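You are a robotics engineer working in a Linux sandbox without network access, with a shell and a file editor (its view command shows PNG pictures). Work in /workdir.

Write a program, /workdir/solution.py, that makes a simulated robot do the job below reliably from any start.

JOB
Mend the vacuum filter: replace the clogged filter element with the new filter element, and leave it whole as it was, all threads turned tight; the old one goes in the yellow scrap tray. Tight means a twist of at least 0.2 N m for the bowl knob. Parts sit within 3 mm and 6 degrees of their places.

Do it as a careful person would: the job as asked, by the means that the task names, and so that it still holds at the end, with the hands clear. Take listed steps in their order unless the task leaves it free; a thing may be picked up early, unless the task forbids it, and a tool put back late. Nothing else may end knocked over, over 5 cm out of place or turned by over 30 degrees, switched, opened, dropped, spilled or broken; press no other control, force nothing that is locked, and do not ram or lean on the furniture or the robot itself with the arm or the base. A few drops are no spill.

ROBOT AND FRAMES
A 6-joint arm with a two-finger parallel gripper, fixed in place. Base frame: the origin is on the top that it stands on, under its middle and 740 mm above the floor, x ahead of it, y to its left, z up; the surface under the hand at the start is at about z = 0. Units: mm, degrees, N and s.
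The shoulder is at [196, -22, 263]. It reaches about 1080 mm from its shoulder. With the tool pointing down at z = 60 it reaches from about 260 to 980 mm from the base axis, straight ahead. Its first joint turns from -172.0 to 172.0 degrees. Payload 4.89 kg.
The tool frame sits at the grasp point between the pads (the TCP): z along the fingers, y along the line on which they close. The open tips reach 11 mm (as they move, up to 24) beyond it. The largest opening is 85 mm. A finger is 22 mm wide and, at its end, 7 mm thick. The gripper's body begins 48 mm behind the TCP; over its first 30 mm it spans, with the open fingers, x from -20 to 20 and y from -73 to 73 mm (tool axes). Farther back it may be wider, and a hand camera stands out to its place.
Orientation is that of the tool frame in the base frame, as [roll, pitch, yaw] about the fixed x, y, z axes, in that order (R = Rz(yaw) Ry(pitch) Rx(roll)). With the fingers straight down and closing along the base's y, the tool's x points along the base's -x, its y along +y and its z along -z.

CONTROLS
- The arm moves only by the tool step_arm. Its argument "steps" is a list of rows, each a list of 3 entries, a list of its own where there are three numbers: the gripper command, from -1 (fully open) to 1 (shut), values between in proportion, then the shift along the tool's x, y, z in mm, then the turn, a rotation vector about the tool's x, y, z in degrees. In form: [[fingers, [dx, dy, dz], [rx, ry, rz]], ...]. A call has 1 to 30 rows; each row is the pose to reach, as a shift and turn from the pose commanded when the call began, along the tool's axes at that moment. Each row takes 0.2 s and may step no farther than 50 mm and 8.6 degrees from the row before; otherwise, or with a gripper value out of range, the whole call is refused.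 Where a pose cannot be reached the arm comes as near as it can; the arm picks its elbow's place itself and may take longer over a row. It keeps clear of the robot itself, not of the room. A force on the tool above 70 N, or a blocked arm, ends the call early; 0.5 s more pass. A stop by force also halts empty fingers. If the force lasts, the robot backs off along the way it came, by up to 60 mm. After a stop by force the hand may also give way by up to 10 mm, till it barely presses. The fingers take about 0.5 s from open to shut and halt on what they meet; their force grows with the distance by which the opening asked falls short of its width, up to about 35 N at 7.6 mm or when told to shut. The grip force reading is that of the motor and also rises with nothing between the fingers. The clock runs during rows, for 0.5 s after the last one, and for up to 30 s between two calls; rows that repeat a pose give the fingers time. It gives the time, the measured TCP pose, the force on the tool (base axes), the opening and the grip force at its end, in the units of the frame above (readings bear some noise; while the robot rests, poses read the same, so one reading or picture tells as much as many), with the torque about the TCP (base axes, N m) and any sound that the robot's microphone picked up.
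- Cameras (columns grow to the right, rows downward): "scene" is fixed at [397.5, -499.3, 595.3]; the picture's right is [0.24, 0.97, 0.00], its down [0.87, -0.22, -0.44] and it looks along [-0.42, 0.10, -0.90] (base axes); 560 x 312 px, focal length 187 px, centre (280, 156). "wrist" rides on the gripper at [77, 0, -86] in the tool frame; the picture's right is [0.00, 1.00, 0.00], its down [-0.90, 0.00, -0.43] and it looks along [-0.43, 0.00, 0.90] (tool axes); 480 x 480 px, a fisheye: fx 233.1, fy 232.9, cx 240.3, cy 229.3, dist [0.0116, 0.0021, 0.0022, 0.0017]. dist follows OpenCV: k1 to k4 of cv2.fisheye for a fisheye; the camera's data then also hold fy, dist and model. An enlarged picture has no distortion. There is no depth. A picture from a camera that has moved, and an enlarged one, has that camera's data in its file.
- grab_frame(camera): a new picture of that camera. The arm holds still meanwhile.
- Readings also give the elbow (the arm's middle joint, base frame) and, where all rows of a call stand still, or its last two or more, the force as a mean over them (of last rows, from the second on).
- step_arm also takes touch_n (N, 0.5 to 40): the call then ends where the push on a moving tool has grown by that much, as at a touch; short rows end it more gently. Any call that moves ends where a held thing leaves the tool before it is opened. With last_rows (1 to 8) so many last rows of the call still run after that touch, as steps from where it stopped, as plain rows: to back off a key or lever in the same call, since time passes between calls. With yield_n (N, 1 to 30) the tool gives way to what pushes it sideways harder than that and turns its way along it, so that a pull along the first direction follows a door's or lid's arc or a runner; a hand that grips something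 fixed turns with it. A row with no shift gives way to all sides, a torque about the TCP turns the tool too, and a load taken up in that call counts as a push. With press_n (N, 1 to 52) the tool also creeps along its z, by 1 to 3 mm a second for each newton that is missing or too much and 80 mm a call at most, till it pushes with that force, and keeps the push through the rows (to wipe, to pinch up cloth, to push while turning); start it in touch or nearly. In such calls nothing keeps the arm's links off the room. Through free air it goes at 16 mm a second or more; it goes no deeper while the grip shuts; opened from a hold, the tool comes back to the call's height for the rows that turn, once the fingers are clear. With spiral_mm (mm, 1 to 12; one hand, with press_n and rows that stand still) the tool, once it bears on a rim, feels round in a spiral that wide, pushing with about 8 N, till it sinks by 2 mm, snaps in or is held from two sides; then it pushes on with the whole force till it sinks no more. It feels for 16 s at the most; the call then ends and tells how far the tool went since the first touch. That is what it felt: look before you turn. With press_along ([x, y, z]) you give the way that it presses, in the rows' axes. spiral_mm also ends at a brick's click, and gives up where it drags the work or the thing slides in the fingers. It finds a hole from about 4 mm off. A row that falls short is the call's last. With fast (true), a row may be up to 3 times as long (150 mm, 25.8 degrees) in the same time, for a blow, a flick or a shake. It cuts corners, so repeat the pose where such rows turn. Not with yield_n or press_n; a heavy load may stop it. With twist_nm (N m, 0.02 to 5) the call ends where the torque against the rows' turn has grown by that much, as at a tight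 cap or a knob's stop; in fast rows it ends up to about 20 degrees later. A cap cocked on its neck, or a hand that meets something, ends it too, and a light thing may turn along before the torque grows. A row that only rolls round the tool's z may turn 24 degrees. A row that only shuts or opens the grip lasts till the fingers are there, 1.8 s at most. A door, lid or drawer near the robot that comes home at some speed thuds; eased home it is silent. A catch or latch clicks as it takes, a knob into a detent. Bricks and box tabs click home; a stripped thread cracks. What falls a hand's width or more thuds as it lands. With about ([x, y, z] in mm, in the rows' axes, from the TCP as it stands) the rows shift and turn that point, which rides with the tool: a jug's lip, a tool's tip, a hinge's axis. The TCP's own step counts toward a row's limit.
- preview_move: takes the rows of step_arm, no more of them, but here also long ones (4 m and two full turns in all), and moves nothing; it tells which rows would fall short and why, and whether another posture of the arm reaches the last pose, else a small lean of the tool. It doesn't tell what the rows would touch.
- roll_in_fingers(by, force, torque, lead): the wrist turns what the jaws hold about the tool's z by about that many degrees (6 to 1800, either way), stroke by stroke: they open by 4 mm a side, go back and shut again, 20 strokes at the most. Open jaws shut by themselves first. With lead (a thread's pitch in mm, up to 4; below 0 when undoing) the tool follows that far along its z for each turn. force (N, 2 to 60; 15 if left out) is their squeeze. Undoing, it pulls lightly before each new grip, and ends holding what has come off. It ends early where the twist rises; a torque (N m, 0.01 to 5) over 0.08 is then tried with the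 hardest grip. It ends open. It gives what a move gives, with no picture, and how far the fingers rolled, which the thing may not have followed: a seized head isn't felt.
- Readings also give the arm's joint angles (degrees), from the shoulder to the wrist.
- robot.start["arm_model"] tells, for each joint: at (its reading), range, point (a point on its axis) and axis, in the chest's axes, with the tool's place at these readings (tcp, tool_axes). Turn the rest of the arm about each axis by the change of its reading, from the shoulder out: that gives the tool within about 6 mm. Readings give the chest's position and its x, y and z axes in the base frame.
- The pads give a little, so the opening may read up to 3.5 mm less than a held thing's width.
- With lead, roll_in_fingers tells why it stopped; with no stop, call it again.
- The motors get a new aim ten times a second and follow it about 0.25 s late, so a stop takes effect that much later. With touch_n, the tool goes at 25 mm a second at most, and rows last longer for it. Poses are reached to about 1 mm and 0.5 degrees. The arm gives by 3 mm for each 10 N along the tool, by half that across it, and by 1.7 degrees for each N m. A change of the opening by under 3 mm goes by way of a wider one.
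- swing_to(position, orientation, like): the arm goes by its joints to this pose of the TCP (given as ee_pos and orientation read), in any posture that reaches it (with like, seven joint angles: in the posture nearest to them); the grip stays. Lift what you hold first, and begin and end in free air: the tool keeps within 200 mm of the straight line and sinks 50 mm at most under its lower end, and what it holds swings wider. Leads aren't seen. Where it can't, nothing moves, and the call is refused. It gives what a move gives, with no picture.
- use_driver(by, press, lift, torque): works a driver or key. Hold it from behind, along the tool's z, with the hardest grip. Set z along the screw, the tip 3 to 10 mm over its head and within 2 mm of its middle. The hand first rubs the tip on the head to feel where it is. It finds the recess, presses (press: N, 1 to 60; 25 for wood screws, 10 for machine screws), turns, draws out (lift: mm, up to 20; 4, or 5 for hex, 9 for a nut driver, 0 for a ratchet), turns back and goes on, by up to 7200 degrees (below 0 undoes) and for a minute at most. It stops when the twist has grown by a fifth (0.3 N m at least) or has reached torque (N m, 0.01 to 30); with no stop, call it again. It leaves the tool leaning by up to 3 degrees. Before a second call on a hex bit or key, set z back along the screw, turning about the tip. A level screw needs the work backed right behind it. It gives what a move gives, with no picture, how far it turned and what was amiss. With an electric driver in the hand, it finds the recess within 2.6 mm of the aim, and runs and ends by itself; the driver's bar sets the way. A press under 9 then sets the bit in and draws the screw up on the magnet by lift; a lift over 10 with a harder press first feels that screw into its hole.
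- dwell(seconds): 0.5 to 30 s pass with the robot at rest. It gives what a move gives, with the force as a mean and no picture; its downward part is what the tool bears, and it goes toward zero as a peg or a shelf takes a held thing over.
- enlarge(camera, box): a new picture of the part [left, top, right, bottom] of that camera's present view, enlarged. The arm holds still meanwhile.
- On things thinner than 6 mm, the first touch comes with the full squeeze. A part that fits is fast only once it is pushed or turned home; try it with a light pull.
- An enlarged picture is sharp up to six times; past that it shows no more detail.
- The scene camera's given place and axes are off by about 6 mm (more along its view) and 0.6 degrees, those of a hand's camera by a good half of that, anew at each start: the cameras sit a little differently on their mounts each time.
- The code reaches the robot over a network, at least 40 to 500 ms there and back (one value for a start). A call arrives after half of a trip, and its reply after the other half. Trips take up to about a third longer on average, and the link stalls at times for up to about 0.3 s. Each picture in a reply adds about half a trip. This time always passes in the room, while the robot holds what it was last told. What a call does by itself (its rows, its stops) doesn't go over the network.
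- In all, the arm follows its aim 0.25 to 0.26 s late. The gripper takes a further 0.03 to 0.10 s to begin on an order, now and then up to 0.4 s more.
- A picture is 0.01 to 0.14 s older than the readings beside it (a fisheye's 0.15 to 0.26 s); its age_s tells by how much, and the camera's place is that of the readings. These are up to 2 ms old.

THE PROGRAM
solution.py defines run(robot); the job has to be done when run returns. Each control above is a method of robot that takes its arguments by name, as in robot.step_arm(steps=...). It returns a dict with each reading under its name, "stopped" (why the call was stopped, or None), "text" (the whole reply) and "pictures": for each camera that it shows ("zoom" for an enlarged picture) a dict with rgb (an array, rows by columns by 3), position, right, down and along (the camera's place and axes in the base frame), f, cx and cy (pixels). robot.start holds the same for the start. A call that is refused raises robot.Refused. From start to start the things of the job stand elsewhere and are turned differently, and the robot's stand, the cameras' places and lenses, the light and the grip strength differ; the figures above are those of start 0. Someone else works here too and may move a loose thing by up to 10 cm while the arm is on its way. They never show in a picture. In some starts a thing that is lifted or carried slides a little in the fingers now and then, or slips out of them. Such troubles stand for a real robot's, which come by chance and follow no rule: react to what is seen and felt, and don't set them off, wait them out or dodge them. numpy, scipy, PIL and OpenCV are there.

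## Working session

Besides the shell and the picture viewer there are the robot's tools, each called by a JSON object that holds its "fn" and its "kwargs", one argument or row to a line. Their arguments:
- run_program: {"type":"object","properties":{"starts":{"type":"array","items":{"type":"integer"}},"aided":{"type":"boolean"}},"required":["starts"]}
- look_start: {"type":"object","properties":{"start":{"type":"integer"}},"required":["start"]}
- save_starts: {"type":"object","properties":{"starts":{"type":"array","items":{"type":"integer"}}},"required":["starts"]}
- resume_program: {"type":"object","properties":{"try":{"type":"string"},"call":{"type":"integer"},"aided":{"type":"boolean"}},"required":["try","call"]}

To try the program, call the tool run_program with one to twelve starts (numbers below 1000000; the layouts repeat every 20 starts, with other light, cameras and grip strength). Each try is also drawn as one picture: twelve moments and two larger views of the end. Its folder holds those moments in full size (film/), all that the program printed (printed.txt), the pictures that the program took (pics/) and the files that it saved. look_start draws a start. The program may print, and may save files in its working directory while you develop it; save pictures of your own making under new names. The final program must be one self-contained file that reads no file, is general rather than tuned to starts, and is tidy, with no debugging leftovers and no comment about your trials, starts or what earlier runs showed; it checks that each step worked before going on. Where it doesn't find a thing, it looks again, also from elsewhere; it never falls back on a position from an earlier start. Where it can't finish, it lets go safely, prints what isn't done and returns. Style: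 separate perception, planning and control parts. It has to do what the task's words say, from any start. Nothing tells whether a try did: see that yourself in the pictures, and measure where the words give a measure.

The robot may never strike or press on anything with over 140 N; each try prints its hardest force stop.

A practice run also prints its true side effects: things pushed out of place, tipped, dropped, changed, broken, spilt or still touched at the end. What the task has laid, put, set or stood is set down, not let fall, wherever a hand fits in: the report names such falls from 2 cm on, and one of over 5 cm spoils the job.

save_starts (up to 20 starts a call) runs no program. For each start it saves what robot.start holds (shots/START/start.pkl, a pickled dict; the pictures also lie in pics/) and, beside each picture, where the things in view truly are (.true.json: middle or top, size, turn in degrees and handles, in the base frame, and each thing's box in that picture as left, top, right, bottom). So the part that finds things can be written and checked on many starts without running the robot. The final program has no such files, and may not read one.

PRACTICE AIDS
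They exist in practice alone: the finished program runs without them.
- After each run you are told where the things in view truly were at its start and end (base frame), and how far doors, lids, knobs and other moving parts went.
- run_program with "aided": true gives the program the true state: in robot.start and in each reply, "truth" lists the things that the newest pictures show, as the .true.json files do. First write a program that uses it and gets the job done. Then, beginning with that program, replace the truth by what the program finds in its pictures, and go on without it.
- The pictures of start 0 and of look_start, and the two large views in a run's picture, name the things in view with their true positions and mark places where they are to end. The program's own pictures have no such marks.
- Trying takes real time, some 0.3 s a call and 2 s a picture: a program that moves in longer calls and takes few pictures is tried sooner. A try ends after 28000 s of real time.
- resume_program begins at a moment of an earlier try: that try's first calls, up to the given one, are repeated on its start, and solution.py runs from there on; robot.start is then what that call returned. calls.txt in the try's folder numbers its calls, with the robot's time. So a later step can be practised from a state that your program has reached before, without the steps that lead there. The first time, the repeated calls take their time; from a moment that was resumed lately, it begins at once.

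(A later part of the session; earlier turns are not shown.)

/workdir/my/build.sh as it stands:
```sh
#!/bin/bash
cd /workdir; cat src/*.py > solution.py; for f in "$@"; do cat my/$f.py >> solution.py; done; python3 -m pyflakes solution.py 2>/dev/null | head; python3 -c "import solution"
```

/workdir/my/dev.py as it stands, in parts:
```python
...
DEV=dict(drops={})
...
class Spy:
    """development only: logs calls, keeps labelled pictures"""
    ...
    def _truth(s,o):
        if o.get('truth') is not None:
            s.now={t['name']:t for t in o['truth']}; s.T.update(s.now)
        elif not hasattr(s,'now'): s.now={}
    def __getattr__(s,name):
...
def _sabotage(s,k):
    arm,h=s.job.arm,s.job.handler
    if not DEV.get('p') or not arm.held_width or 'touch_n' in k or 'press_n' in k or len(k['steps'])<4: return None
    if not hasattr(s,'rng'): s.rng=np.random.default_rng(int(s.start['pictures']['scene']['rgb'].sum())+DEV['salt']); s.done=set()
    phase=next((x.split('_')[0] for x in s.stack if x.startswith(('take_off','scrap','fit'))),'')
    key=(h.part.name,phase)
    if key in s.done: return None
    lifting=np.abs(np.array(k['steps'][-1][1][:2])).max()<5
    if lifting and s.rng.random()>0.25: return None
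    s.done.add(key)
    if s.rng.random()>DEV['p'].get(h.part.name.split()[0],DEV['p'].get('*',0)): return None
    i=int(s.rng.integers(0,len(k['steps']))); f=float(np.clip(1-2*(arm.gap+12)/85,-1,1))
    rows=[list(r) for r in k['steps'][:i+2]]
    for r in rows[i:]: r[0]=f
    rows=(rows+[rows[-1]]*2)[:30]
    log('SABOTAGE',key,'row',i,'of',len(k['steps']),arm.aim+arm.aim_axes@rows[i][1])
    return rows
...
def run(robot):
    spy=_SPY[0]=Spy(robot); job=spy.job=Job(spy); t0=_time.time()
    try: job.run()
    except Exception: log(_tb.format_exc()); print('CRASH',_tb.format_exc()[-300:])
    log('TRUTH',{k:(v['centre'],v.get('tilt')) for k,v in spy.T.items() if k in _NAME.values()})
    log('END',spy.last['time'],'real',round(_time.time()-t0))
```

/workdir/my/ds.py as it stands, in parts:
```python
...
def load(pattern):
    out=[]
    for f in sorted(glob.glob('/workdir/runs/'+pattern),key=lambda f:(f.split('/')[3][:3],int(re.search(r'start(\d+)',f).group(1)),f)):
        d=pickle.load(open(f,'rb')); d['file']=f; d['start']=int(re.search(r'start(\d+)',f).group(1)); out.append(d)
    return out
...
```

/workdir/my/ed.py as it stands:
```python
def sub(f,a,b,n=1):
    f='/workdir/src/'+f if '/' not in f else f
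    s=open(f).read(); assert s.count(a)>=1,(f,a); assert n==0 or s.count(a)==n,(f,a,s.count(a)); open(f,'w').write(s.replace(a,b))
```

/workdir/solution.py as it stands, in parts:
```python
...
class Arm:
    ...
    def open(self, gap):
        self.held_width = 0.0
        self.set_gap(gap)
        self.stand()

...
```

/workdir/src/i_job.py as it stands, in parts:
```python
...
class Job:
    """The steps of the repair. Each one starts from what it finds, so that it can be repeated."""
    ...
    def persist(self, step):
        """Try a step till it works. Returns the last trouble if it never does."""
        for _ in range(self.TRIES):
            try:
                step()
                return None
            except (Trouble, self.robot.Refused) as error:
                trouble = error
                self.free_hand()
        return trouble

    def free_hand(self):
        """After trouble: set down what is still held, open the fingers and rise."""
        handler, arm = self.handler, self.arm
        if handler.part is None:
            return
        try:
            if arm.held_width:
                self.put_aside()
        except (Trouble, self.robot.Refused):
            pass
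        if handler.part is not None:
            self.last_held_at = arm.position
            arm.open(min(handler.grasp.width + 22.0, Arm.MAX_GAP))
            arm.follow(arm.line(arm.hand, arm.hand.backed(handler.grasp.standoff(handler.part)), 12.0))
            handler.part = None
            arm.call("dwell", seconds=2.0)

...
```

{"fn": "run_program", "kwargs": {
  "starts": [5,6,12,14,17,19,20,21,22,23,27,30],
  "aided": true
}}

```text
start 5: the program ran to its end; ended at 239 s after 38 calls; force stops 0; side effects: vf knob is still touched; picture: runs/019_start5/film.png
truly, at the start (base frame, mm): filter head middle [116.0, -480.0, 72.0], turned -91.0 degrees; new filter element middle [220.0, -441.0, 28.0], turned 124.0 degrees; baffle plate middle [116.0, -480.0, 104.0], turned -91.0 degrees; filter bowl middle [116.0, -480.0, 78.0], turned -91.0 degrees; sealing ring middle [116.0, -480.0, 122.0], turned -91.0 degrees; bowl knob middle [116.0, -480.0, 137.0], turned -91.0 degrees; clogged filter element middle [116.0, -480.0, 68.0], turned -91.0 degrees; yellow scrap tray top [197.0, -703.0, 4.0], turned -93.0 degrees; scrap tray middle [197.0, -703.0, 18.0], turned -93.0 degrees
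truly, at the end (base frame, mm): filter head middle [116.0, -479.0, 72.0], turned -91.0 degrees; new filter element middle [220.0, -441.0, 28.0], turned 124.0 degrees; baffle plate middle [117.0, -479.0, 104.0], turned -91.0 degrees; filter bowl middle [117.0, -479.0, 78.0], turned -91.0 degrees; sealing ring middle [117.0, -479.0, 122.0], turned -91.0 degrees; bowl knob middle [117.0, -480.0, 169.0], turned 66.0 degrees; clogged filter element middle [117.0, -479.0, 68.0], turned -91.0 degrees; yellow scrap tray top [197.0, -703.0, 4.0], turned -93.0 degrees; scrap tray middle [197.0, -703.0, 18.0], turned -93.0 degrees; filter parts tray middle [203.0, -256.0, 10.0], turned -103.0 degrees; filter leaflet middle [441.0, -486.0, 133.0], turned -91.0 degrees
CRASH ~~~~~~~~~~~~~~^^^^^^^^^^^^^
  File "solution.py", line 1704, in f
    drop=_sabotage(s,k) if name=='step_arm' else None
         ~~~~~~~~~^^^^^
  File "solution.py", line 1729, in _sabotage
    if key in s.done: return None
       ^^^^^^^^^^^^^
TypeError: argument of type 'function' is not iterable

start 6: the program ran to its end; ended at 263 s after 49 calls; force stops 0; side effects: vf knob is still touched; picture: runs/019_start6/film.png
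truly, at the start (base frame, mm): filter head middle [470.0, -244.0, 72.0], turned -25.0 degrees; new filter element middle [299.0, -124.0, 34.0], turned 119.0 degrees; baffle plate middle [470.0, -244.0, 104.0], turned -25.0 degrees; filter bowl middle [470.0, -244.0, 78.0], turned -25.0 degrees; sealing ring middle [470.0, -244.0, 122.0], turned -25.0 degrees; bowl knob middle [470.0, -244.0, 137.0], turned -25.0 degrees; clogged filter element middle [470.0, -244.0, 68.0], turned -25.0 degrees; yellow scrap tray top [682.0, -400.0, 4.0], turned -39.0 degrees; filter leaflet middle [684.0, 1.0, 133.0], turned -40.0 degrees; filter parts tray middle [321.0, -45.0, 10.0], turned -42.0 degrees
truly, at the end (base frame, mm): filter head middle [470.0, -244.0, 72.0], turned -25.0 degrees; new filter element middle [299.0, -124.0, 34.0], turned 119.0 degrees; baffle plate middle [469.0, -243.0, 104.0], turned -25.0 degrees; filter bowl middle [469.0, -243.0, 78.0], turned -25.0 degrees; sealing ring middle [469.0, -243.0, 122.0], turned -25.0 degrees; bowl knob middle [470.0, -243.0, 171.0], turned 122.0 degrees; clogged filter element middle [469.0, -243.0, 68.0], turned -25.0 degrees; yellow scrap tray top [682.0, -400.0, 4.0], turned -39.0 degrees; filter parts tray middle [321.0, -45.0, 10.0], turned -42.0 degrees; scrap tray middle [682.0, -400.0, 18.0], turned -39.0 degrees; filter leaflet middle [684.0, 1.0, 133.0], turned -40.0 degrees
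CRASH ~~~~~~~~~~~~~~^^^^^^^^^^^^^
  File "solution.py", line 1704, in f
    drop=_sabotage(s,k) if name=='step_arm' else None
         ~~~~~~~~~^^^^^
  File "solution.py", line 1729, in _sabotage
    if key in s.done: return None
       ^^^^^^^^^^^^^
TypeError: argument of type 'function' is not iterable

start 12: the program ran to its end; ended at 243 s after 38 calls; force stops 0; side effects: vf knob is still touched; picture: runs/019_start12/film.png
truly, at the start (base frame, mm): filter head middle [111.0, -525.0, 72.0], turned -85.0 degrees; new filter element middle [218.0, -439.0, 28.0], turned -69.0 degrees; baffle plate middle [111.0, -525.0, 104.0], turned -85.0 degrees; filter bowl middle [111.0, -525.0, 78.0], turned -85.0 degrees; bowl knob middle [111.0, -525.0, 137.0], turned -85.0 degrees; clogged filter element middle [111.0, -525.0, 68.0], turned -85.0 degrees; yellow scrap tray top [147.0, -728.0, 4.0], turned -113.0 degrees; filter parts tray middle [166.0, -253.0, 10.0], turned -85.0 degrees; filter leaflet middle [428.0, -538.0, 133.0], turned -95.0 degrees
truly, at the end (base frame, mm): filter head middle [110.0, -524.0, 72.0], turned -85.0 degrees; new filter element middle [218.0, -439.0, 28.0], turned -69.0 degrees; baffle plate middle [111.0, -524.0, 104.0], turned -85.0 degrees; filter bowl middle [110.0, -524.0, 78.0], turned -85.0 degrees; sealing ring middle [110.0, -524.0, 122.0], turned -85.0 degrees; bowl knob middle [111.0, -524.0, 171.0], turned 66.0 degrees; clogged filter element middle [111.0, -524.0, 68.0], turned -85.0 degrees; yellow scrap tray top [147.0, -728.0, 4.0], turned -113.0 degrees; scrap tray middle [147.0, -728.0, 18.0], turned -113.0 degrees; filter leaflet middle [428.0, -538.0, 133.0], turned -95.0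 degrees; filter parts tray middle [166.0, -253.0, 10.0], turned -85.0 degrees
CRASH ~~~~~~~~~~~~~~^^^^^^^^^^^^^
  File "solution.py", line 1704, in f
    drop=_sabotage(s,k) if name=='step_arm' else None
         ~~~~~~~~~^^^^^
  File "solution.py", line 1729, in _sabotage
    if key in s.done: return None
       ^^^^^^^^^^^^^
TypeError: argument of type 'function' is not iterable

start 14: the program ran to its end; ended at 236 s after 38 calls; force stops 0; side effects: vf knob is still touched; picture: runs/019_start14/film.png
truly, at the start (base frame, mm): filter head middle [231.0, -496.0, 72.0], turned -85.0 degrees; new filter element middle [125.0, -286.0, 34.0], turned 135.0 degrees; baffle plate middle [231.0, -496.0, 104.0], turned -85.0 degrees; filter bowl middle [231.0, -496.0, 78.0], turned -85.0 degrees; bowl knob middle [231.0, -496.0, 137.0], turned -85.0 degrees; yellow scrap tray top [205.0, -689.0, 4.0], turned -96.0 degrees; scrap tray middle [205.0, -689.0, 18.0], turned -96.0 degrees; filter parts tray middle [203.0, -274.0, 10.0], turned -97.0 degrees; filter leaflet middle [511.0, -638.0, 133.0], turned -93.0 degrees
truly, at the end (base frame, mm): filter head middle [230.0, -496.0, 72.0], turned -86.0 degrees; new filter element middle [125.0, -286.0, 34.0], turned 135.0 degrees; baffle plate middle [230.0, -496.0, 104.0], turned -86.0 degrees; filter bowl middle [230.0, -496.0, 78.0], turned -86.0 degrees; sealing ring middle [230.0, -496.0, 122.0], turned -86.0 degrees; bowl knob middle [229.0, -495.0, 171.0], turned 65.0 degrees; clogged filter element middle [230.0, -496.0, 68.0], turned -86.0 degrees; yellow scrap tray top [205.0, -689.0, 4.0], turned -96.0 degrees; scrap tray middle [205.0, -689.0, 18.0], turned -96.0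 degrees; filter parts tray middle [203.0, -274.0, 10.0], turned -97.0 degrees; filter leaflet middle [511.0, -638.0, 133.0], turned -93.0 degrees
CRASH ~~~~~~~~~~~~~~^^^^^^^^^^^^^
  File "solution.py", line 1704, in f
    drop=_sabotage(s,k) if name=='step_arm' else None
         ~~~~~~~~~^^^^^
  File "solution.py", line 1729, in _sabotage
    if key in s.done: return None
       ^^^^^^^^^^^^^
TypeError: argument of type 'function' is not iterable

start 17: the program ran to its end; ended at 237 s after 38 calls; force stops 0; side effects: vf knob is still touched; picture: runs/019_start17/film.png
truly, at the start (base frame, mm): filter head middle [153.0, -503.0, 72.0], turned -122.0 degrees; new filter element middle [338.0, -511.0, 28.0], turned -52.0 degrees; baffle plate middle [153.0, -503.0, 104.0], turned -122.0 degrees; filter bowl middle [153.0, -503.0, 78.0], turned -122.0 degrees; bowl knob middle [153.0, -503.0, 137.0], turned -122.0 degrees; clogged filter element middle [153.0, -503.0, 68.0], turned -122.0 degrees; yellow scrap tray top [183.0, -712.0, 4.0], turned -63.0 degrees; filter leaflet middle [499.0, -531.0, 133.0], turned -89.0 degrees; filter parts tray middle [246.0, -252.0, 10.0], turned -101.0 degrees
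truly, at the end (base frame, mm): filter head middle [153.0, -502.0, 72.0], turned -123.0 degrees; new filter element middle [338.0, -511.0, 28.0], turned -52.0 degrees; baffle plate middle [153.0, -503.0, 104.0], turned -123.0 degrees; filter bowl middle [154.0, -503.0, 78.0], turned -123.0 degrees; sealing ring middle [153.0, -503.0, 122.0], turned -123.0 degrees; bowl knob middle [152.0, -502.0, 170.0], turned 29.0 degrees; clogged filter element middle [153.0, -503.0, 68.0], turned -123.0 degrees; yellow scrap tray top [183.0, -712.0, 4.0], turned -63.0 degrees; scrap tray middle [183.0, -712.0, 18.0], turned -63.0 degrees; filter parts tray middle [246.0, -252.0, 10.0], turned -101.0 degrees; filter leaflet middle [499.0, -531.0, 133.0], turned -89.0 degrees
CRASH ~~~~~~~~~~~~~~^^^^^^^^^^^^^
  File "solution.py", line 1704, in f
    drop=_sabotage(s,k) if name=='step_arm' else None
         ~~~~~~~~~^^^^^
  File "solution.py", line 1729, in _sabotage
    if key in s.done: return None
       ^^^^^^^^^^^^^
TypeError: argument of type 'function' is not iterable

start 19: the program ran to its end; ended at 276 s after 52 calls; force stops 0; side effects: vf knob is still touched; picture: runs/019_start19/film.png
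truly, at the start (base frame, mm): filter head middle [149.0, -531.0, 72.0], turned -85.0 degrees; new filter element middle [199.0, -407.0, 28.0], turned -10.0 degrees; baffle plate middle [149.0, -531.0, 104.0], turned -85.0 degrees; filter bowl middle [149.0, -531.0, 78.0], turned -85.0 degrees; sealing ring middle [149.0, -531.0, 122.0], turned -85.0 degrees; bowl knob middle [149.0, -531.0, 137.0], turned -85.0 degrees; clogged filter element middle [149.0, -531.0, 68.0], turned -85.0 degrees; yellow scrap tray top [146.0, -741.0, 4.0], turned -115.0 degrees
truly, at the end (base frame, mm): filter head middle [148.0, -531.0, 72.0], turned -85.0 degrees; new filter element middle [199.0, -407.0, 28.0], turned -10.0 degrees; baffle plate middle [148.0, -531.0, 104.0], turned -85.0 degrees; filter bowl middle [148.0, -531.0, 78.0], turned -85.0 degrees; sealing ring middle [148.0, -531.0, 122.0], turned -85.0 degrees; bowl knob middle [149.0, -530.0, 171.0], turned 70.0 degrees; clogged filter element middle [149.0, -531.0, 68.0], turned -85.0 degrees; yellow scrap tray top [146.0, -741.0, 4.0], turned -115.0 degrees; scrap tray middle [146.0, -741.0, 18.0], turned -115.0 degrees; filter leaflet middle [468.0, -474.0, 133.0], turned -90.0 degrees; filter parts tray middle [224.0, -254.0, 10.0], turned -90.0 degrees
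CRASH ~~~~~~~~~~~~~~^^^^^^^^^^^^^
  File "solution.py", line 1704, in f
    drop=_sabotage(s,k) if name=='step_arm' else None
         ~~~~~~~~~^^^^^
  File "solution.py", line 1729, in _sabotage
    if key in s.done: return None
       ^^^^^^^^^^^^^
TypeError: argument of type 'function' is not iterable

start 20: the program ran to its end; ended at 235 s after 38 calls; force stops 0; side effects: vf knob is still touched; picture: runs/019_start20/film.png
truly, at the start (base frame, mm): filter head middle [234.0, -453.0, 72.0], turned -100.0 degrees; new filter element middle [359.0, -425.0, 28.0], turned -82.0 degrees; baffle plate middle [234.0, -453.0, 104.0], turned -100.0 degrees; filter bowl middle [234.0, -453.0, 78.0], turned -100.0 degrees; sealing ring middle [234.0, -453.0, 122.0], turned -100.0 degrees; bowl knob middle [234.0, -453.0, 137.0], turned -100.0 degrees; clogged filter element middle [234.0, -453.0, 68.0], turned -100.0 degrees; yellow scrap tray top [276.0, -712.0, 4.0], turned -115.0 degrees; filter leaflet middle [540.0, -586.0, 133.0], turned -98.0 degrees
truly, at the end (base frame, mm): filter head middle [234.0, -452.0, 72.0], turned -100.0 degrees; new filter element middle [359.0, -425.0, 28.0], turned -82.0 degrees; baffle plate middle [234.0, -452.0, 104.0], turned -100.0 degrees; filter bowl middle [234.0, -452.0, 78.0], turned -100.0 degrees; sealing ring middle [234.0, -452.0, 122.0], turned -100.0 degrees; bowl knob middle [234.0, -452.0, 170.0], turned 51.0 degrees; clogged filter element middle [234.0, -452.0, 68.0], turned -100.0 degrees; yellow scrap tray top [276.0, -712.0, 4.0], turned -115.0 degrees; scrap tray middle [276.0, -712.0, 18.0], turned -115.0 degrees; filter parts tray middle [279.0, -189.0, 10.0],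 turned -69.0 degrees; filter leaflet middle [540.0, -586.0, 133.0], turned -98.0 degrees
CRASH ~~~~~~~~~~~~~~^^^^^^^^^^^^^
  File "solution.py", line 1704, in f
    drop=_sabotage(s,k) if name=='step_arm' else None
         ~~~~~~~~~^^^^^
  File "solution.py", line 1729, in _sabotage
    if key in s.done: return None
       ^^^^^^^^^^^^^
TypeError: argument of type 'function' is not iterable

start 21: the program ran to its end; ended at 230 s after 38 calls; force stops 0; side effects: vf knob is still touched; picture: runs/019_start21/film.png
truly, at the start (base frame, mm): filter head middle [523.0, 103.0, 72.0], turned 16.0 degrees; new filter element middle [525.0, 240.0, 28.0], turned 160.0 degrees; baffle plate middle [523.0, 103.0, 104.0], turned 16.0 degrees; filter bowl middle [523.0, 103.0, 78.0], turned 16.0 degrees; bowl knob middle [523.0, 103.0, 137.0], turned 16.0 degrees; clogged filter element middle [523.0, 103.0, 68.0], turned 16.0 degrees; yellow scrap tray top [756.0, 243.0, 4.0], turned -25.0 degrees; scrap tray middle [756.0, 243.0, 18.0], turned -25.0 degrees
truly, at the end (base frame, mm): filter head middle [522.0, 103.0, 72.0], turned 16.0 degrees; new filter element middle [525.0, 240.0, 28.0], turned 160.0 degrees; baffle plate middle [522.0, 103.0, 104.0], turned 16.0 degrees; filter bowl middle [522.0, 103.0, 78.0], turned 16.0 degrees; sealing ring middle [522.0, 103.0, 122.0], turned 16.0 degrees; bowl knob middle [522.0, 103.0, 169.0], turned 162.0 degrees; clogged filter element middle [522.0, 103.0, 68.0], turned 16.0 degrees; yellow scrap tray top [756.0, 243.0, 4.0], turned -25.0 degrees; scrap tray middle [756.0, 243.0, 18.0], turned -25.0 degrees; filter parts tray middle [237.0, 219.0, 10.0], turned -28.0 degrees;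 filter leaflet middle [450.0, 501.0, 133.0], turned -3.0 degrees
CRASH ~~~~~~~~~~~~~~^^^^^^^^^^^^^
  File "solution.py", line 1704, in f
    drop=_sabotage(s,k) if name=='step_arm' else None
         ~~~~~~~~~^^^^^
  File "solution.py", line 1729, in _sabotage
    if key in s.done: return None
       ^^^^^^^^^^^^^
TypeError: argument of type 'function' is not iterable

start 22: the program ran to its end; ended at 244 s after 38 calls; force stops 0; side effects: vf knob is still touched; picture: runs/019_start22/film.png
truly, at the start (base frame, mm): filter head middle [436.0, -278.0, 72.0], turned -75.0 degrees; new filter element middle [367.0, -43.0, 34.0], turned -67.0 degrees; baffle plate middle [436.0, -278.0, 104.0], turned -75.0 degrees; filter bowl middle [436.0, -278.0, 78.0], turned -75.0 degrees; sealing ring middle [436.0, -278.0, 122.0], turned -75.0 degrees; bowl knob middle [436.0, -278.0, 137.0], turned -75.0 degrees; clogged filter element middle [436.0, -278.0, 68.0], turned -75.0 degrees; yellow scrap tray top [676.0, -329.0, 4.0], turned -61.0 degrees
truly, at the end (base frame, mm): filter head middle [436.0, -278.0, 72.0], turned -76.0 degrees; new filter element middle [367.0, -43.0, 34.0], turned -67.0 degrees; baffle plate middle [436.0, -279.0, 104.0], turned -76.0 degrees; filter bowl middle [436.0, -278.0, 78.0], turned -76.0 degrees; sealing ring middle [436.0, -278.0, 122.0], turned -76.0 degrees; bowl knob middle [437.0, -279.0, 171.0], turned 81.0 degrees; clogged filter element middle [436.0, -279.0, 68.0], turned -76.0 degrees; yellow scrap tray top [676.0, -329.0, 4.0], turned -61.0 degrees; scrap tray middle [676.0, -329.0, 18.0], turned -61.0 degrees; filter parts tray middle [317.0, -16.0, 10.0], turned -53.0 degrees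; filter leaflet middle [713.0, -5.0, 133.0], turned -39.0 degrees
CRASH ~~~~~~~~~~~~~~^^^^^^^^^^^^^
  File "solution.py", line 1704, in f
    drop=_sabotage(s,k) if name=='step_arm' else None
         ~~~~~~~~~^^^^^
  File "solution.py", line 1729, in _sabotage
    if key in s.done: return None
       ^^^^^^^^^^^^^
TypeError: argument of type 'function' is not iterable

start 23: the program ran to its end; ended at 244 s after 38 calls; force stops 0; side effects: vf knob is still touched; picture: runs/019_start23/film.png
truly, at the start (base frame, mm): filter head middle [245.0, -531.0, 72.0], turned -132.0 degrees; new filter element middle [113.0, -323.0, 28.0], turned -58.0 degrees; baffle plate middle [245.0, -531.0, 104.0], turned -132.0 degrees; filter bowl middle [245.0, -531.0, 78.0], turned -132.0 degrees; sealing ring middle [245.0, -531.0, 122.0], turned -132.0 degrees; bowl knob middle [245.0, -531.0, 137.0], turned -132.0 degrees; clogged filter element middle [245.0, -531.0, 68.0], turned -132.0 degrees; yellow scrap tray top [304.0, -734.0, 4.0], turned -81.0 degrees; scrap tray middle [304.0, -734.0, 18.0], turned -81.0 degrees
truly, at the end (base frame, mm): filter head middle [245.0, -530.0, 72.0], turned -132.0 degrees; new filter element middle [113.0, -323.0, 28.0], turned -58.0 degrees; baffle plate middle [245.0, -530.0, 104.0], turned -132.0 degrees; filter bowl middle [245.0, -530.0, 78.0], turned -132.0 degrees; sealing ring middle [245.0, -530.0, 122.0], turned -132.0 degrees; bowl knob middle [246.0, -530.0, 172.0], turned 20.0 degrees; clogged filter element middle [245.0, -530.0, 68.0], turned -132.0 degrees; yellow scrap tray top [304.0, -734.0, 4.0], turned -81.0 degrees; scrap tray middle [304.0, -734.0, 18.0], turned -81.0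 degrees; filter leaflet middle [546.0, -527.0, 133.0], turned -86.0 degrees; filter parts tray middle [280.0, -226.0, 10.0], turned -98.0 degrees
CRASH ~~~~~~~~~~~~~~^^^^^^^^^^^^^
  File "solution.py", line 1704, in f
    drop=_sabotage(s,k) if name=='step_arm' else None
         ~~~~~~~~~^^^^^
  File "solution.py", line 1729, in _sabotage
    if key in s.done: return None
       ^^^^^^^^^^^^^
TypeError: argument of type 'function' is not iterable

start 27: the program ran to its end; ended at 234 s after 38 calls; force stops 0; side effects: vf knob is still touched; picture: runs/019_start27/film.png
truly, at the start (base frame, mm): filter head middle [196.0, -518.0, 72.0], turned -117.0 degrees; new filter element middle [83.0, -351.0, 28.0], turned -19.0 degrees; baffle plate middle [196.0, -518.0, 104.0], turned -117.0 degrees; filter bowl middle [196.0, -518.0, 78.0], turned -117.0 degrees; sealing ring middle [196.0, -518.0, 122.0], turned -117.0 degrees; bowl knob middle [196.0, -518.0, 137.0], turned -117.0 degrees; clogged filter element middle [196.0, -518.0, 68.0], turned -117.0 degrees; yellow scrap tray top [298.0, -730.0, 4.0], turned -97.0 degrees; filter parts tray middle [269.0, -239.0, 10.0], turned -92.0 degrees; filter leaflet middle [510.0, -379.0, 133.0], turned -91.0 degrees
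truly, at the end (base frame, mm): filter head middle [196.0, -517.0, 72.0], turned -117.0 degrees; new filter element middle [83.0, -351.0, 28.0], turned -19.0 degrees; baffle plate middle [196.0, -517.0, 104.0], turned -117.0 degrees; filter bowl middle [195.0, -517.0, 78.0], turned -117.0 degrees; sealing ring middle [195.0, -517.0, 122.0], turned -117.0 degrees; bowl knob middle [197.0, -517.0, 169.0], turned 34.0 degrees; clogged filter element middle [196.0, -517.0, 68.0], turned -117.0 degrees; yellow scrap tray top [298.0, -730.0, 4.0], turned -97.0 degrees; scrap tray middle [298.0, -730.0, 18.0], turned -97.0 degrees; filter parts tray middle [269.0, -239.0, 10.0], turned -92.0 degrees; filter leaflet middle [510.0, -379.0, 133.0], turned -91.0 degrees
CRASH ~~~~~~~~~~~~~~^^^^^^^^^^^^^
  File "solution.py", line 1704, in f
    drop=_sabotage(s,k) if name=='step_arm' else None
         ~~~~~~~~~^^^^^
  File "solution.py", line 1729, in _sabotage
    if key in s.done: return None
       ^^^^^^^^^^^^^
TypeError: argument of type 'function' is not iterable

start 30: the program ran to its end; ended at 284 s after 58 calls; force stops 0; side effects: vf knob is still touched; picture: runs/019_start30/film.png
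truly, at the start (base frame, mm): filter head middle [272.0, -526.0, 72.0], turned -79.0 degrees; new filter element middle [231.0, -284.0, 34.0], turned -28.0 degrees; baffle plate middle [272.0, -526.0, 104.0], turned -79.0 degrees; filter bowl middle [272.0, -526.0, 78.0], turned -79.0 degrees; sealing ring middle [272.0, -526.0, 122.0], turned -79.0 degrees; bowl knob middle [272.0, -526.0, 137.0], turned -79.0 degrees; clogged filter element middle [272.0, -526.0, 68.0], turned -79.0 degrees; yellow scrap tray top [235.0, -750.0, 4.0], turned -79.0 degrees; filter parts tray middle [218.0, -236.0, 10.0], turned -107.0 degrees; filter leaflet middle [483.0, -488.0, 133.0], turned -92.0 degrees
truly, at the end (base frame, mm): filter head middle [272.0, -526.0, 72.0], turned -79.0 degrees; new filter element middle [231.0, -284.0, 34.0], turned -28.0 degrees; baffle plate middle [273.0, -526.0, 104.0], turned -79.0 degrees; filter bowl middle [273.0, -526.0, 78.0], turned -79.0 degrees; sealing ring middle [273.0, -526.0, 122.0], turned -79.0 degrees; bowl knob middle [272.0, -527.0, 171.0], turned 78.0 degrees; clogged filter element middle [273.0, -526.0, 68.0], turned -79.0 degrees; yellow scrap tray top [235.0, -750.0, 4.0], turned -79.0 degrees; filter leaflet middle [483.0, -488.0, 133.0], turned -92.0 degrees; scrap tray middle [235.0, -750.0, 18.0], turned -79.0 degrees; filter parts tray middle [218.0, -236.0, 10.0], turned -107.0 degrees
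CRASH ~~~~~~~~~~~~~~^^^^^^^^^^^^^
  File "solution.py", line 1704, in f
    drop=_sabotage(s,k) if name=='step_arm' else None
         ~~~~~~~~~^^^^^
  File "solution.py", line 1729, in _sabotage
    if key in s.done: return None
       ^^^^^^^^^^^^^
TypeError: argument of type 'function' is not iterable
```

```bash
cd /workdir && sed -i "s/if not hasattr(s,'rng'):/if 'rng' not in s.__dict__:/; s/elif not hasattr(s,'now'): s.now={}/elif 'now' not in s.__dict__: s.now={}/" my/dev.py && cd my && python3 - <<'E'
from ed import sub
sub('i_job.py','''            except (Trouble, self.robot.Refused) as error:
                trouble = error
''','''            except Exception as error:
                trouble = error
''')
sub('i_job.py','''        except (Trouble, self.robot.Refused):
            pass
''','''        except Exception:
            pass
''')
E
cd .. && my/build.sh dev sab && python3 - <<'E'
import solution as S, pickle, types, numpy as np
st=pickle.load(open('shots/0/start.pkl','rb'))
class R: start=st; Refused=KeyError
spy=S.Spy(R()); spy.job=S.Job(spy); spy.job.arm.held_width=30; spy.job.handler.part=S.KNOB; S.DEV['p']={'*':1}
print(S._sabotage(spy,dict(steps=[[1,[10.*i,0,0],[0,0,0]] for i in range(8)])))
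E
rm -f log.txt; rm -rf runs/019*
```

```text
[[1, [0.0, 0, 0], [0, 0, 0]], [-1.0, [10.0, 0, 0], [0, 0, 0]], [-1.0, [20.0, 0, 0], [0, 0, 0]], [-1.0, [20.0, 0, 0], [0, 0, 0]], [-1.0, [20.0, 0, 0], [0, 0, 0]]]
```

{"fn": "run_program", "kwargs": {
  "starts": [5,6,12,14,17,19,20,21,22,23,27,30],
  "aided": true
}}

```text
start 5: the program ran to its end; ended at 449 s after 174 calls; force stops 0; side effects: none; picture: runs/020_start5/film.png
truly, at the start (base frame, mm): filter head middle [116.0, -480.0, 72.0], turned -91.0 degrees; new filter element middle [220.0, -441.0, 28.0], turned 124.0 degrees; baffle plate middle [116.0, -480.0, 104.0], turned -91.0 degrees; filter bowl middle [116.0, -480.0, 78.0], turned -91.0 degrees; sealing ring middle [116.0, -480.0, 122.0], turned -91.0 degrees; bowl knob middle [116.0, -480.0, 137.0], turned -91.0 degrees; clogged filter element middle [116.0, -480.0, 68.0], turned -91.0 degrees; yellow scrap tray top [197.0, -703.0, 4.0], turned -93.0 degrees; scrap tray middle [197.0, -703.0, 18.0], turned -93.0 degrees
truly, at the end (base frame, mm): filter head middle [116.0, -479.0, 72.0], turned -91.0 degrees; new filter element middle [220.0, -441.0, 28.0], turned 124.0 degrees; baffle plate middle [116.0, -479.0, 104.0], turned -91.0 degrees; filter bowl middle [109.0, -478.0, 106.0], turned -84.0 degrees; sealing ring middle [83.0, -612.0, 6.0], turned -148.0 degrees; bowl knob middle [239.0, -540.0, 9.0], turned -53.0 degrees; clogged filter element middle [118.0, -479.0, 69.0], turned -90.0 degrees; yellow scrap tray top [197.0, -703.0, 4.0], turned -93.0 degrees; scrap tray middle [197.0, -703.0, 18.0], turned -93.0 degrees; filter parts tray middle [203.0, -256.0, 10.0], turned -103.0 degrees; filter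 leaflet middle [441.0, -486.0, 133.0], turned -91.0 degrees
Stopped because the fingers met something on the way to the bowl. Not done: take off the bowl; take off the baffle plate; set the clogged element in the scrap tray; fit the new element; fit the baffle plate; fit the bowl; fit the sealing ring; fit and tighten the knob.

start 6: the program ran to its end; ended at 898 s after 331 calls; force stops 0; side effects: none; picture: runs/020_start6/film.png
truly, at the start (base frame, mm): filter head middle [470.0, -244.0, 72.0], turned -25.0 degrees; new filter element middle [299.0, -124.0, 34.0], turned 119.0 degrees; baffle plate middle [470.0, -244.0, 104.0], turned -25.0 degrees; filter bowl middle [470.0, -244.0, 78.0], turned -25.0 degrees; sealing ring middle [470.0, -244.0, 122.0], turned -25.0 degrees; bowl knob middle [470.0, -244.0, 137.0], turned -25.0 degrees; clogged filter element middle [470.0, -244.0, 68.0], turned -25.0 degrees; yellow scrap tray top [682.0, -400.0, 4.0], turned -39.0 degrees; filter leaflet middle [684.0, 1.0, 133.0], turned -40.0 degrees; filter parts tray middle [321.0, -45.0, 10.0], turned -42.0 degrees
truly, at the end (base frame, mm): filter head middle [469.0, -243.0, 72.0], turned -25.0 degrees; new filter element middle [469.0, -244.0, 68.0], turned 125.0 degrees; baffle plate middle [469.0, -244.0, 104.0], turned -2.0 degrees; filter bowl middle [469.0, -244.0, 78.0], turned -34.0 degrees; sealing ring middle [469.0, -244.0, 122.0], turned 81.0 degrees; bowl knob middle [469.0, -243.0, 137.0], turned -57.0 degrees; clogged filter element middle [682.0, -400.0, 32.0], turned -23.0 degrees; yellow scrap tray top [682.0, -400.0, 4.0], turned -39.0 degrees; filter parts tray middle [321.0, -45.0, 10.0], turned -42.0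 degrees; filter leaflet middle [684.0, 1.0, 133.0], turned -40.0 degrees; scrap tray middle [682.0, -400.0, 18.0], turned -39.0 degrees
The filter has its new element, the knob is tight, and the old element is in the scrap tray.

start 12: the program ran to its end; ended at 876 s after 305 calls; force stops 0; side effects: none; picture: runs/020_start12/film.png
truly, at the start (base frame, mm): filter head middle [111.0, -525.0, 72.0], turned -85.0 degrees; new filter element middle [218.0, -439.0, 28.0], turned -69.0 degrees; baffle plate middle [111.0, -525.0, 104.0], turned -85.0 degrees; filter bowl middle [111.0, -525.0, 78.0], turned -85.0 degrees; bowl knob middle [111.0, -525.0, 137.0], turned -85.0 degrees; clogged filter element middle [111.0, -525.0, 68.0], turned -85.0 degrees; yellow scrap tray top [147.0, -728.0, 4.0], turned -113.0 degrees; filter parts tray middle [166.0, -253.0, 10.0], turned -85.0 degrees; filter leaflet middle [428.0, -538.0, 133.0], turned -95.0 degrees
truly, at the end (base frame, mm): filter head middle [112.0, -523.0, 72.0], turned -84.0 degrees; new filter element middle [112.0, -523.0, 68.0], turned -60.0 degrees; baffle plate middle [112.0, -523.0, 104.0], turned -32.0 degrees; filter bowl middle [112.0, -523.0, 78.0], turned -84.0 degrees; sealing ring middle [112.0, -523.0, 122.0], turned -99.0 degrees; bowl knob middle [112.0, -523.0, 137.0], turned 40.0 degrees; clogged filter element middle [149.0, -729.0, 32.0], turned -75.0 degrees; yellow scrap tray top [147.0, -728.0, 4.0], turned -113.0 degrees; scrap tray middle [147.0, -728.0, 18.0], turned -113.0 degrees; filter parts tray middle [166.0, -253.0, 10.0], turned -85.0 degrees; filter leaflet middle [461.0, -540.0, 133.0], turned -99.0 degrees
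The filter has its new element, the knob is tight, and the old element is in the scrap tray.

start 14: the program ran to its end; ended at 689 s after 246 calls; force stops 0; side effects: none; picture: runs/020_start14/film.png
truly, at the start (base frame, mm): filter head middle [231.0, -496.0, 72.0], turned -85.0 degrees; new filter element middle [125.0, -286.0, 34.0], turned 135.0 degrees; baffle plate middle [231.0, -496.0, 104.0], turned -85.0 degrees; filter bowl middle [231.0, -496.0, 78.0], turned -85.0 degrees; bowl knob middle [231.0, -496.0, 137.0], turned -85.0 degrees; yellow scrap tray top [205.0, -689.0, 4.0], turned -96.0 degrees; scrap tray middle [205.0, -689.0, 18.0], turned -96.0 degrees; filter parts tray middle [203.0, -274.0, 10.0], turned -97.0 degrees; filter leaflet middle [511.0, -638.0, 133.0], turned -93.0 degrees
truly, at the end (base frame, mm): filter head middle [230.0, -495.0, 72.0], turned -86.0 degrees; new filter element middle [230.0, -496.0, 68.0], turned 154.0 degrees; baffle plate middle [230.0, -496.0, 104.0], turned -123.0 degrees; filter bowl middle [231.0, -496.0, 78.0], turned -107.0 degrees; sealing ring middle [230.0, -496.0, 122.0], turned -87.0 degrees; bowl knob middle [230.0, -495.0, 137.0], turned -113.0 degrees; clogged filter element middle [204.0, -687.0, 32.0], turned -89.0 degrees; yellow scrap tray top [205.0, -689.0, 4.0], turned -96.0 degrees; scrap tray middle [205.0, -689.0, 18.0], turned -96.0 degrees; filter parts tray middle [202.0, -274.0, 10.0], turned -97.0 degrees; filter leaflet middle [511.0, -638.0, 133.0], turned -93.0 degrees
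The filter has its new element, the knob is tight, and the old element is in the scrap tray.

start 17: the program ran to its end; ended at 810 s after 296 calls; force stops 0; side effects: none; picture: runs/020_start17/film.png
truly, at the start (base frame, mm): filter head middle [153.0, -503.0, 72.0], turned -122.0 degrees; new filter element middle [338.0, -511.0, 28.0], turned -52.0 degrees; baffle plate middle [153.0, -503.0, 104.0], turned -122.0 degrees; filter bowl middle [153.0, -503.0, 78.0], turned -122.0 degrees; bowl knob middle [153.0, -503.0, 137.0], turned -122.0 degrees; clogged filter element middle [153.0, -503.0, 68.0], turned -122.0 degrees; yellow scrap tray top [183.0, -712.0, 4.0], turned -63.0 degrees; filter leaflet middle [499.0, -531.0, 133.0], turned -89.0 degrees; filter parts tray middle [246.0, -252.0, 10.0], turned -101.0 degrees
truly, at the end (base frame, mm): filter head middle [154.0, -502.0, 72.0], turned -122.0 degrees; new filter element middle [154.0, -502.0, 68.0], turned -87.0 degrees; baffle plate middle [153.0, -502.0, 104.0], turned -106.0 degrees; filter bowl middle [153.0, -501.0, 78.0], turned -129.0 degrees; sealing ring middle [153.0, -502.0, 122.0], turned 55.0 degrees; bowl knob middle [154.0, -502.0, 137.0], turned 9.0 degrees; clogged filter element middle [184.0, -715.0, 32.0], turned -108.0 degrees; yellow scrap tray top [183.0, -712.0, 4.0], turned -63.0 degrees; scrap tray middle [183.0, -712.0, 18.0], turned -63.0 degrees; filter parts tray middle [246.0, -252.0, 10.0], turned -101.0 degrees; filter leaflet middle [499.0, -531.0, 133.0], turned -89.0 degrees
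The filter has its new element, the knob is tight, and the old element is in the scrap tray.

start 19: the program ran to its end; ended at 1213 s after 573 calls; force stops 0; side effects: none; picture: runs/020_start19/film.png
truly, at the start (base frame, mm): filter head middle [149.0, -531.0, 72.0], turned -85.0 degrees; new filter element middle [199.0, -407.0, 28.0], turned -10.0 degrees; baffle plate middle [149.0, -531.0, 104.0], turned -85.0 degrees; filter bowl middle [149.0, -531.0, 78.0], turned -85.0 degrees; sealing ring middle [149.0, -531.0, 122.0], turned -85.0 degrees; bowl knob middle [149.0, -531.0, 137.0], turned -85.0 degrees; clogged filter element middle [149.0, -531.0, 68.0], turned -85.0 degrees; yellow scrap tray top [146.0, -741.0, 4.0], turned -115.0 degrees
truly, at the end (base frame, mm): filter head middle [148.0, -531.0, 72.0], turned -85.0 degrees; new filter element middle [149.0, -531.0, 68.0], turned -16.0 degrees; baffle plate middle [335.0, -439.0, 8.0], turned -37.0 degrees; filter bowl middle [300.0, -673.0, 38.0], turned -79.0 degrees; sealing ring middle [261.0, -504.0, 6.0], turned -108.0 degrees; bowl knob middle [288.0, -588.0, 9.0], turned -19.0 degrees; clogged filter element middle [148.0, -742.0, 32.0], turned -80.0 degrees; yellow scrap tray top [146.0, -741.0, 4.0], turned -115.0 degrees; filter leaflet middle [503.0, -483.0, 133.0], turned -90.0 degrees; filter parts tray middle [224.0, -254.0, 10.0], turned -90.0 degrees
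Stopped because the baffle plate is no longer where it was. Not done: fit the baffle plate; fit the bowl; fit the sealing ring; fit and tighten the knob.

start 20: the program ran to its end; ended at 861 s after 346 calls; force stops 0; side effects: none; picture: runs/020_start20/film.png
truly, at the start (base frame, mm): filter head middle [234.0, -453.0, 72.0], turned -100.0 degrees; new filter element middle [359.0, -425.0, 28.0], turned -82.0 degrees; baffle plate middle [234.0, -453.0, 104.0], turned -100.0 degrees; filter bowl middle [234.0, -453.0, 78.0], turned -100.0 degrees; sealing ring middle [234.0, -453.0, 122.0], turned -100.0 degrees; bowl knob middle [234.0, -453.0, 137.0], turned -100.0 degrees; clogged filter element middle [234.0, -453.0, 68.0], turned -100.0 degrees; yellow scrap tray top [276.0, -712.0, 4.0], turned -115.0 degrees; filter leaflet middle [540.0, -586.0, 133.0], turned -98.0 degrees
truly, at the end (base frame, mm): filter head middle [234.0, -452.0, 72.0], turned -100.0 degrees; new filter element middle [234.0, -452.0, 68.0], turned -77.0 degrees; baffle plate middle [234.0, -452.0, 104.0], turned -107.0 degrees; filter bowl middle [234.0, -451.0, 78.0], turned -99.0 degrees; sealing ring middle [234.0, -451.0, 122.0], turned -125.0 degrees; bowl knob middle [234.0, -452.0, 137.0], turned 13.0 degrees; clogged filter element middle [278.0, -713.0, 24.0], turned -157.0 degrees; yellow scrap tray top [276.0, -712.0, 4.0], turned -115.0 degrees; scrap tray middle [276.0, -712.0, 18.0], turned -115.0 degrees; filter leaflet middle [540.0, -586.0, 133.0], turned -98.0 degrees; filter parts tray middle [279.0, -189.0, 10.0], turned -69.0 degrees
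The filter has its new element, the knob is tight, and the old element is in the scrap tray.

start 21: the program ran to its end; ended at 779 s after 307 calls; force stops 0; side effects: none; picture: runs/020_start21/film.png
truly, at the start (base frame, mm): filter head middle [523.0, 103.0, 72.0], turned 16.0 degrees; new filter element middle [525.0, 240.0, 28.0], turned 160.0 degrees; baffle plate middle [523.0, 103.0, 104.0], turned 16.0 degrees; filter bowl middle [523.0, 103.0, 78.0], turned 16.0 degrees; bowl knob middle [523.0, 103.0, 137.0], turned 16.0 degrees; clogged filter element middle [523.0, 103.0, 68.0], turned 16.0 degrees; yellow scrap tray top [756.0, 243.0, 4.0], turned -25.0 degrees; scrap tray middle [756.0, 243.0, 18.0], turned -25.0 degrees
truly, at the end (base frame, mm): filter head middle [521.0, 104.0, 72.0], turned 17.0 degrees; new filter element middle [522.0, 103.0, 68.0], turned -34.0 degrees; baffle plate middle [521.0, 103.0, 104.0], turned 17.0 degrees; filter bowl middle [522.0, 103.0, 78.0], turned -149.0 degrees; sealing ring middle [521.0, 103.0, 122.0], turned 63.0 degrees; bowl knob middle [521.0, 104.0, 137.0], turned 4.0 degrees; clogged filter element middle [756.0, 248.0, 32.0], turned 19.0 degrees; yellow scrap tray top [758.0, 246.0, 4.0], turned -26.0 degrees; scrap tray middle [758.0, 246.0, 18.0], turned -26.0 degrees; filter parts tray middle [237.0, 219.0, 10.0], turned -28.0 degrees; filter leaflet middle [450.0, 501.0, 133.0], turned -3.0 degrees
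The filter has its new element, the knob is tight, and the old element is in the scrap tray.

start 22: the program ran to its end; ended at 627 s after 254 calls; force stops 0; side effects: vf worn was dropped, not set down; picture: runs/020_start22/film.png
truly, at the start (base frame, mm): filter head middle [436.0, -278.0, 72.0], turned -75.0 degrees; new filter element middle [367.0, -43.0, 34.0], turned -67.0 degrees; baffle plate middle [436.0, -278.0, 104.0], turned -75.0 degrees; filter bowl middle [436.0, -278.0, 78.0], turned -75.0 degrees; sealing ring middle [436.0, -278.0, 122.0], turned -75.0 degrees; bowl knob middle [436.0, -278.0, 137.0], turned -75.0 degrees; clogged filter element middle [436.0, -278.0, 68.0], turned -75.0 degrees; yellow scrap tray top [676.0, -329.0, 4.0], turned -61.0 degrees
truly, at the end (base frame, mm): 
Stopped because the arm was stopped on its way. Not done: fit the bowl; fit the sealing ring; fit and tighten the knob.

start 23: the program ran to its end; ended at 781 s after 247 calls; force stops 0; side effects: none; picture: runs/020_start23/film.png
truly, at the start (base frame, mm): filter head middle [245.0, -531.0, 72.0], turned -132.0 degrees; new filter element middle [113.0, -323.0, 28.0], turned -58.0 degrees; baffle plate middle [245.0, -531.0, 104.0], turned -132.0 degrees; filter bowl middle [245.0, -531.0, 78.0], turned -132.0 degrees; sealing ring middle [245.0, -531.0, 122.0], turned -132.0 degrees; bowl knob middle [245.0, -531.0, 137.0], turned -132.0 degrees; clogged filter element middle [245.0, -531.0, 68.0], turned -132.0 degrees; yellow scrap tray top [304.0, -734.0, 4.0], turned -81.0 degrees; scrap tray middle [304.0, -734.0, 18.0], turned -81.0 degrees
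truly, at the end (base frame, mm): filter head middle [246.0, -529.0, 72.0], turned -133.0 degrees; new filter element middle [246.0, -530.0, 68.0], turned -46.0 degrees; baffle plate middle [246.0, -530.0, 104.0], turned -124.0 degrees; filter bowl middle [245.0, -530.0, 78.0], turned -138.0 degrees; sealing ring middle [245.0, -530.0, 122.0], turned 17.0 degrees; bowl knob middle [246.0, -529.0, 137.0], turned -157.0 degrees; clogged filter element middle [306.0, -736.0, 32.0], turned -135.0 degrees; yellow scrap tray top [304.0, -734.0, 4.0], turned -81.0 degrees; scrap tray middle [304.0, -734.0, 18.0], turned -81.0 degrees; filter leaflet middle [546.0, -527.0, 133.0], turned -86.0 degrees; filter parts tray middle [280.0, -226.0, 10.0], turned -98.0 degrees
The filter has its new element, the knob is tight, and the old element is in the scrap tray.

start 27: the program ran to its end; ended at 790 s after 301 calls; force stops 0; side effects: none; picture: runs/020_start27/film.png
truly, at the start (base frame, mm): filter head middle [196.0, -518.0, 72.0], turned -117.0 degrees; new filter element middle [83.0, -351.0, 28.0], turned -19.0 degrees; baffle plate middle [196.0, -518.0, 104.0], turned -117.0 degrees; filter bowl middle [196.0, -518.0, 78.0], turned -117.0 degrees; sealing ring middle [196.0, -518.0, 122.0], turned -117.0 degrees; bowl knob middle [196.0, -518.0, 137.0], turned -117.0 degrees; clogged filter element middle [196.0, -518.0, 68.0], turned -117.0 degrees; yellow scrap tray top [298.0, -730.0, 4.0], turned -97.0 degrees; filter parts tray middle [269.0, -239.0, 10.0], turned -92.0 degrees; filter leaflet middle [510.0, -379.0, 133.0], turned -91.0 degrees
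truly, at the end (base frame, mm): filter head middle [196.0, -517.0, 72.0], turned -117.0 degrees; new filter element middle [196.0, -518.0, 68.0], turned -12.0 degrees; baffle plate middle [196.0, -517.0, 104.0], turned -138.0 degrees; filter bowl middle [197.0, -518.0, 78.0], turned -118.0 degrees; sealing ring middle [196.0, -518.0, 122.0], turned 98.0 degrees; bowl knob middle [196.0, -517.0, 137.0], turned -140.0 degrees; clogged filter element middle [300.0, -730.0, 32.0], turned -116.0 degrees; yellow scrap tray top [298.0, -730.0, 4.0], turned -97.0 degrees; scrap tray middle [298.0, -730.0, 18.0], turned -97.0 degrees; filter leaflet middle [510.0, -379.0, 133.0], turned -91.0 degrees; filter parts tray middle [269.0, -239.0, 10.0], turned -92.0 degrees
The filter has its new element, the knob is tight, and the old element is in the scrap tray.

start 30: the program ran to its end; ended at 899 s after 308 calls; force stops 0; side effects: none; picture: runs/020_start30/film.png
truly, at the start (base frame, mm): filter head middle [272.0, -526.0, 72.0], turned -79.0 degrees; new filter element middle [231.0, -284.0, 34.0], turned -28.0 degrees; baffle plate middle [272.0, -526.0, 104.0], turned -79.0 degrees; filter bowl middle [272.0, -526.0, 78.0], turned -79.0 degrees; sealing ring middle [272.0, -526.0, 122.0], turned -79.0 degrees; bowl knob middle [272.0, -526.0, 137.0], turned -79.0 degrees; clogged filter element middle [272.0, -526.0, 68.0], turned -79.0 degrees; yellow scrap tray top [235.0, -750.0, 4.0], turned -79.0 degrees; filter parts tray middle [218.0, -236.0, 10.0], turned -107.0 degrees; filter leaflet middle [483.0, -488.0, 133.0], turned -92.0 degrees
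truly, at the end (base frame, mm): filter head middle [272.0, -526.0, 72.0], turned -79.0 degrees; new filter element middle [273.0, -526.0, 68.0], turned -34.0 degrees; baffle plate middle [272.0, -526.0, 104.0], turned -70.0 degrees; filter bowl middle [272.0, -525.0, 78.0], turned -78.0 degrees; sealing ring middle [272.0, -525.0, 122.0], turned -78.0 degrees; bowl knob middle [272.0, -526.0, 137.0], turned -100.0 degrees; clogged filter element middle [239.0, -751.0, 32.0], turned -86.0 degrees; yellow scrap tray top [235.0, -750.0, 4.0], turned -79.0 degrees; filter leaflet middle [483.0, -488.0, 133.0], turned -92.0 degrees; scrap tray middle [235.0, -750.0, 18.0], turned -79.0 degrees; filter parts tray middle [218.0, -236.0, 10.0], turned -107.0 degrees
The filter has its new element, the knob is tight, and the old element is in the scrap tray.
```

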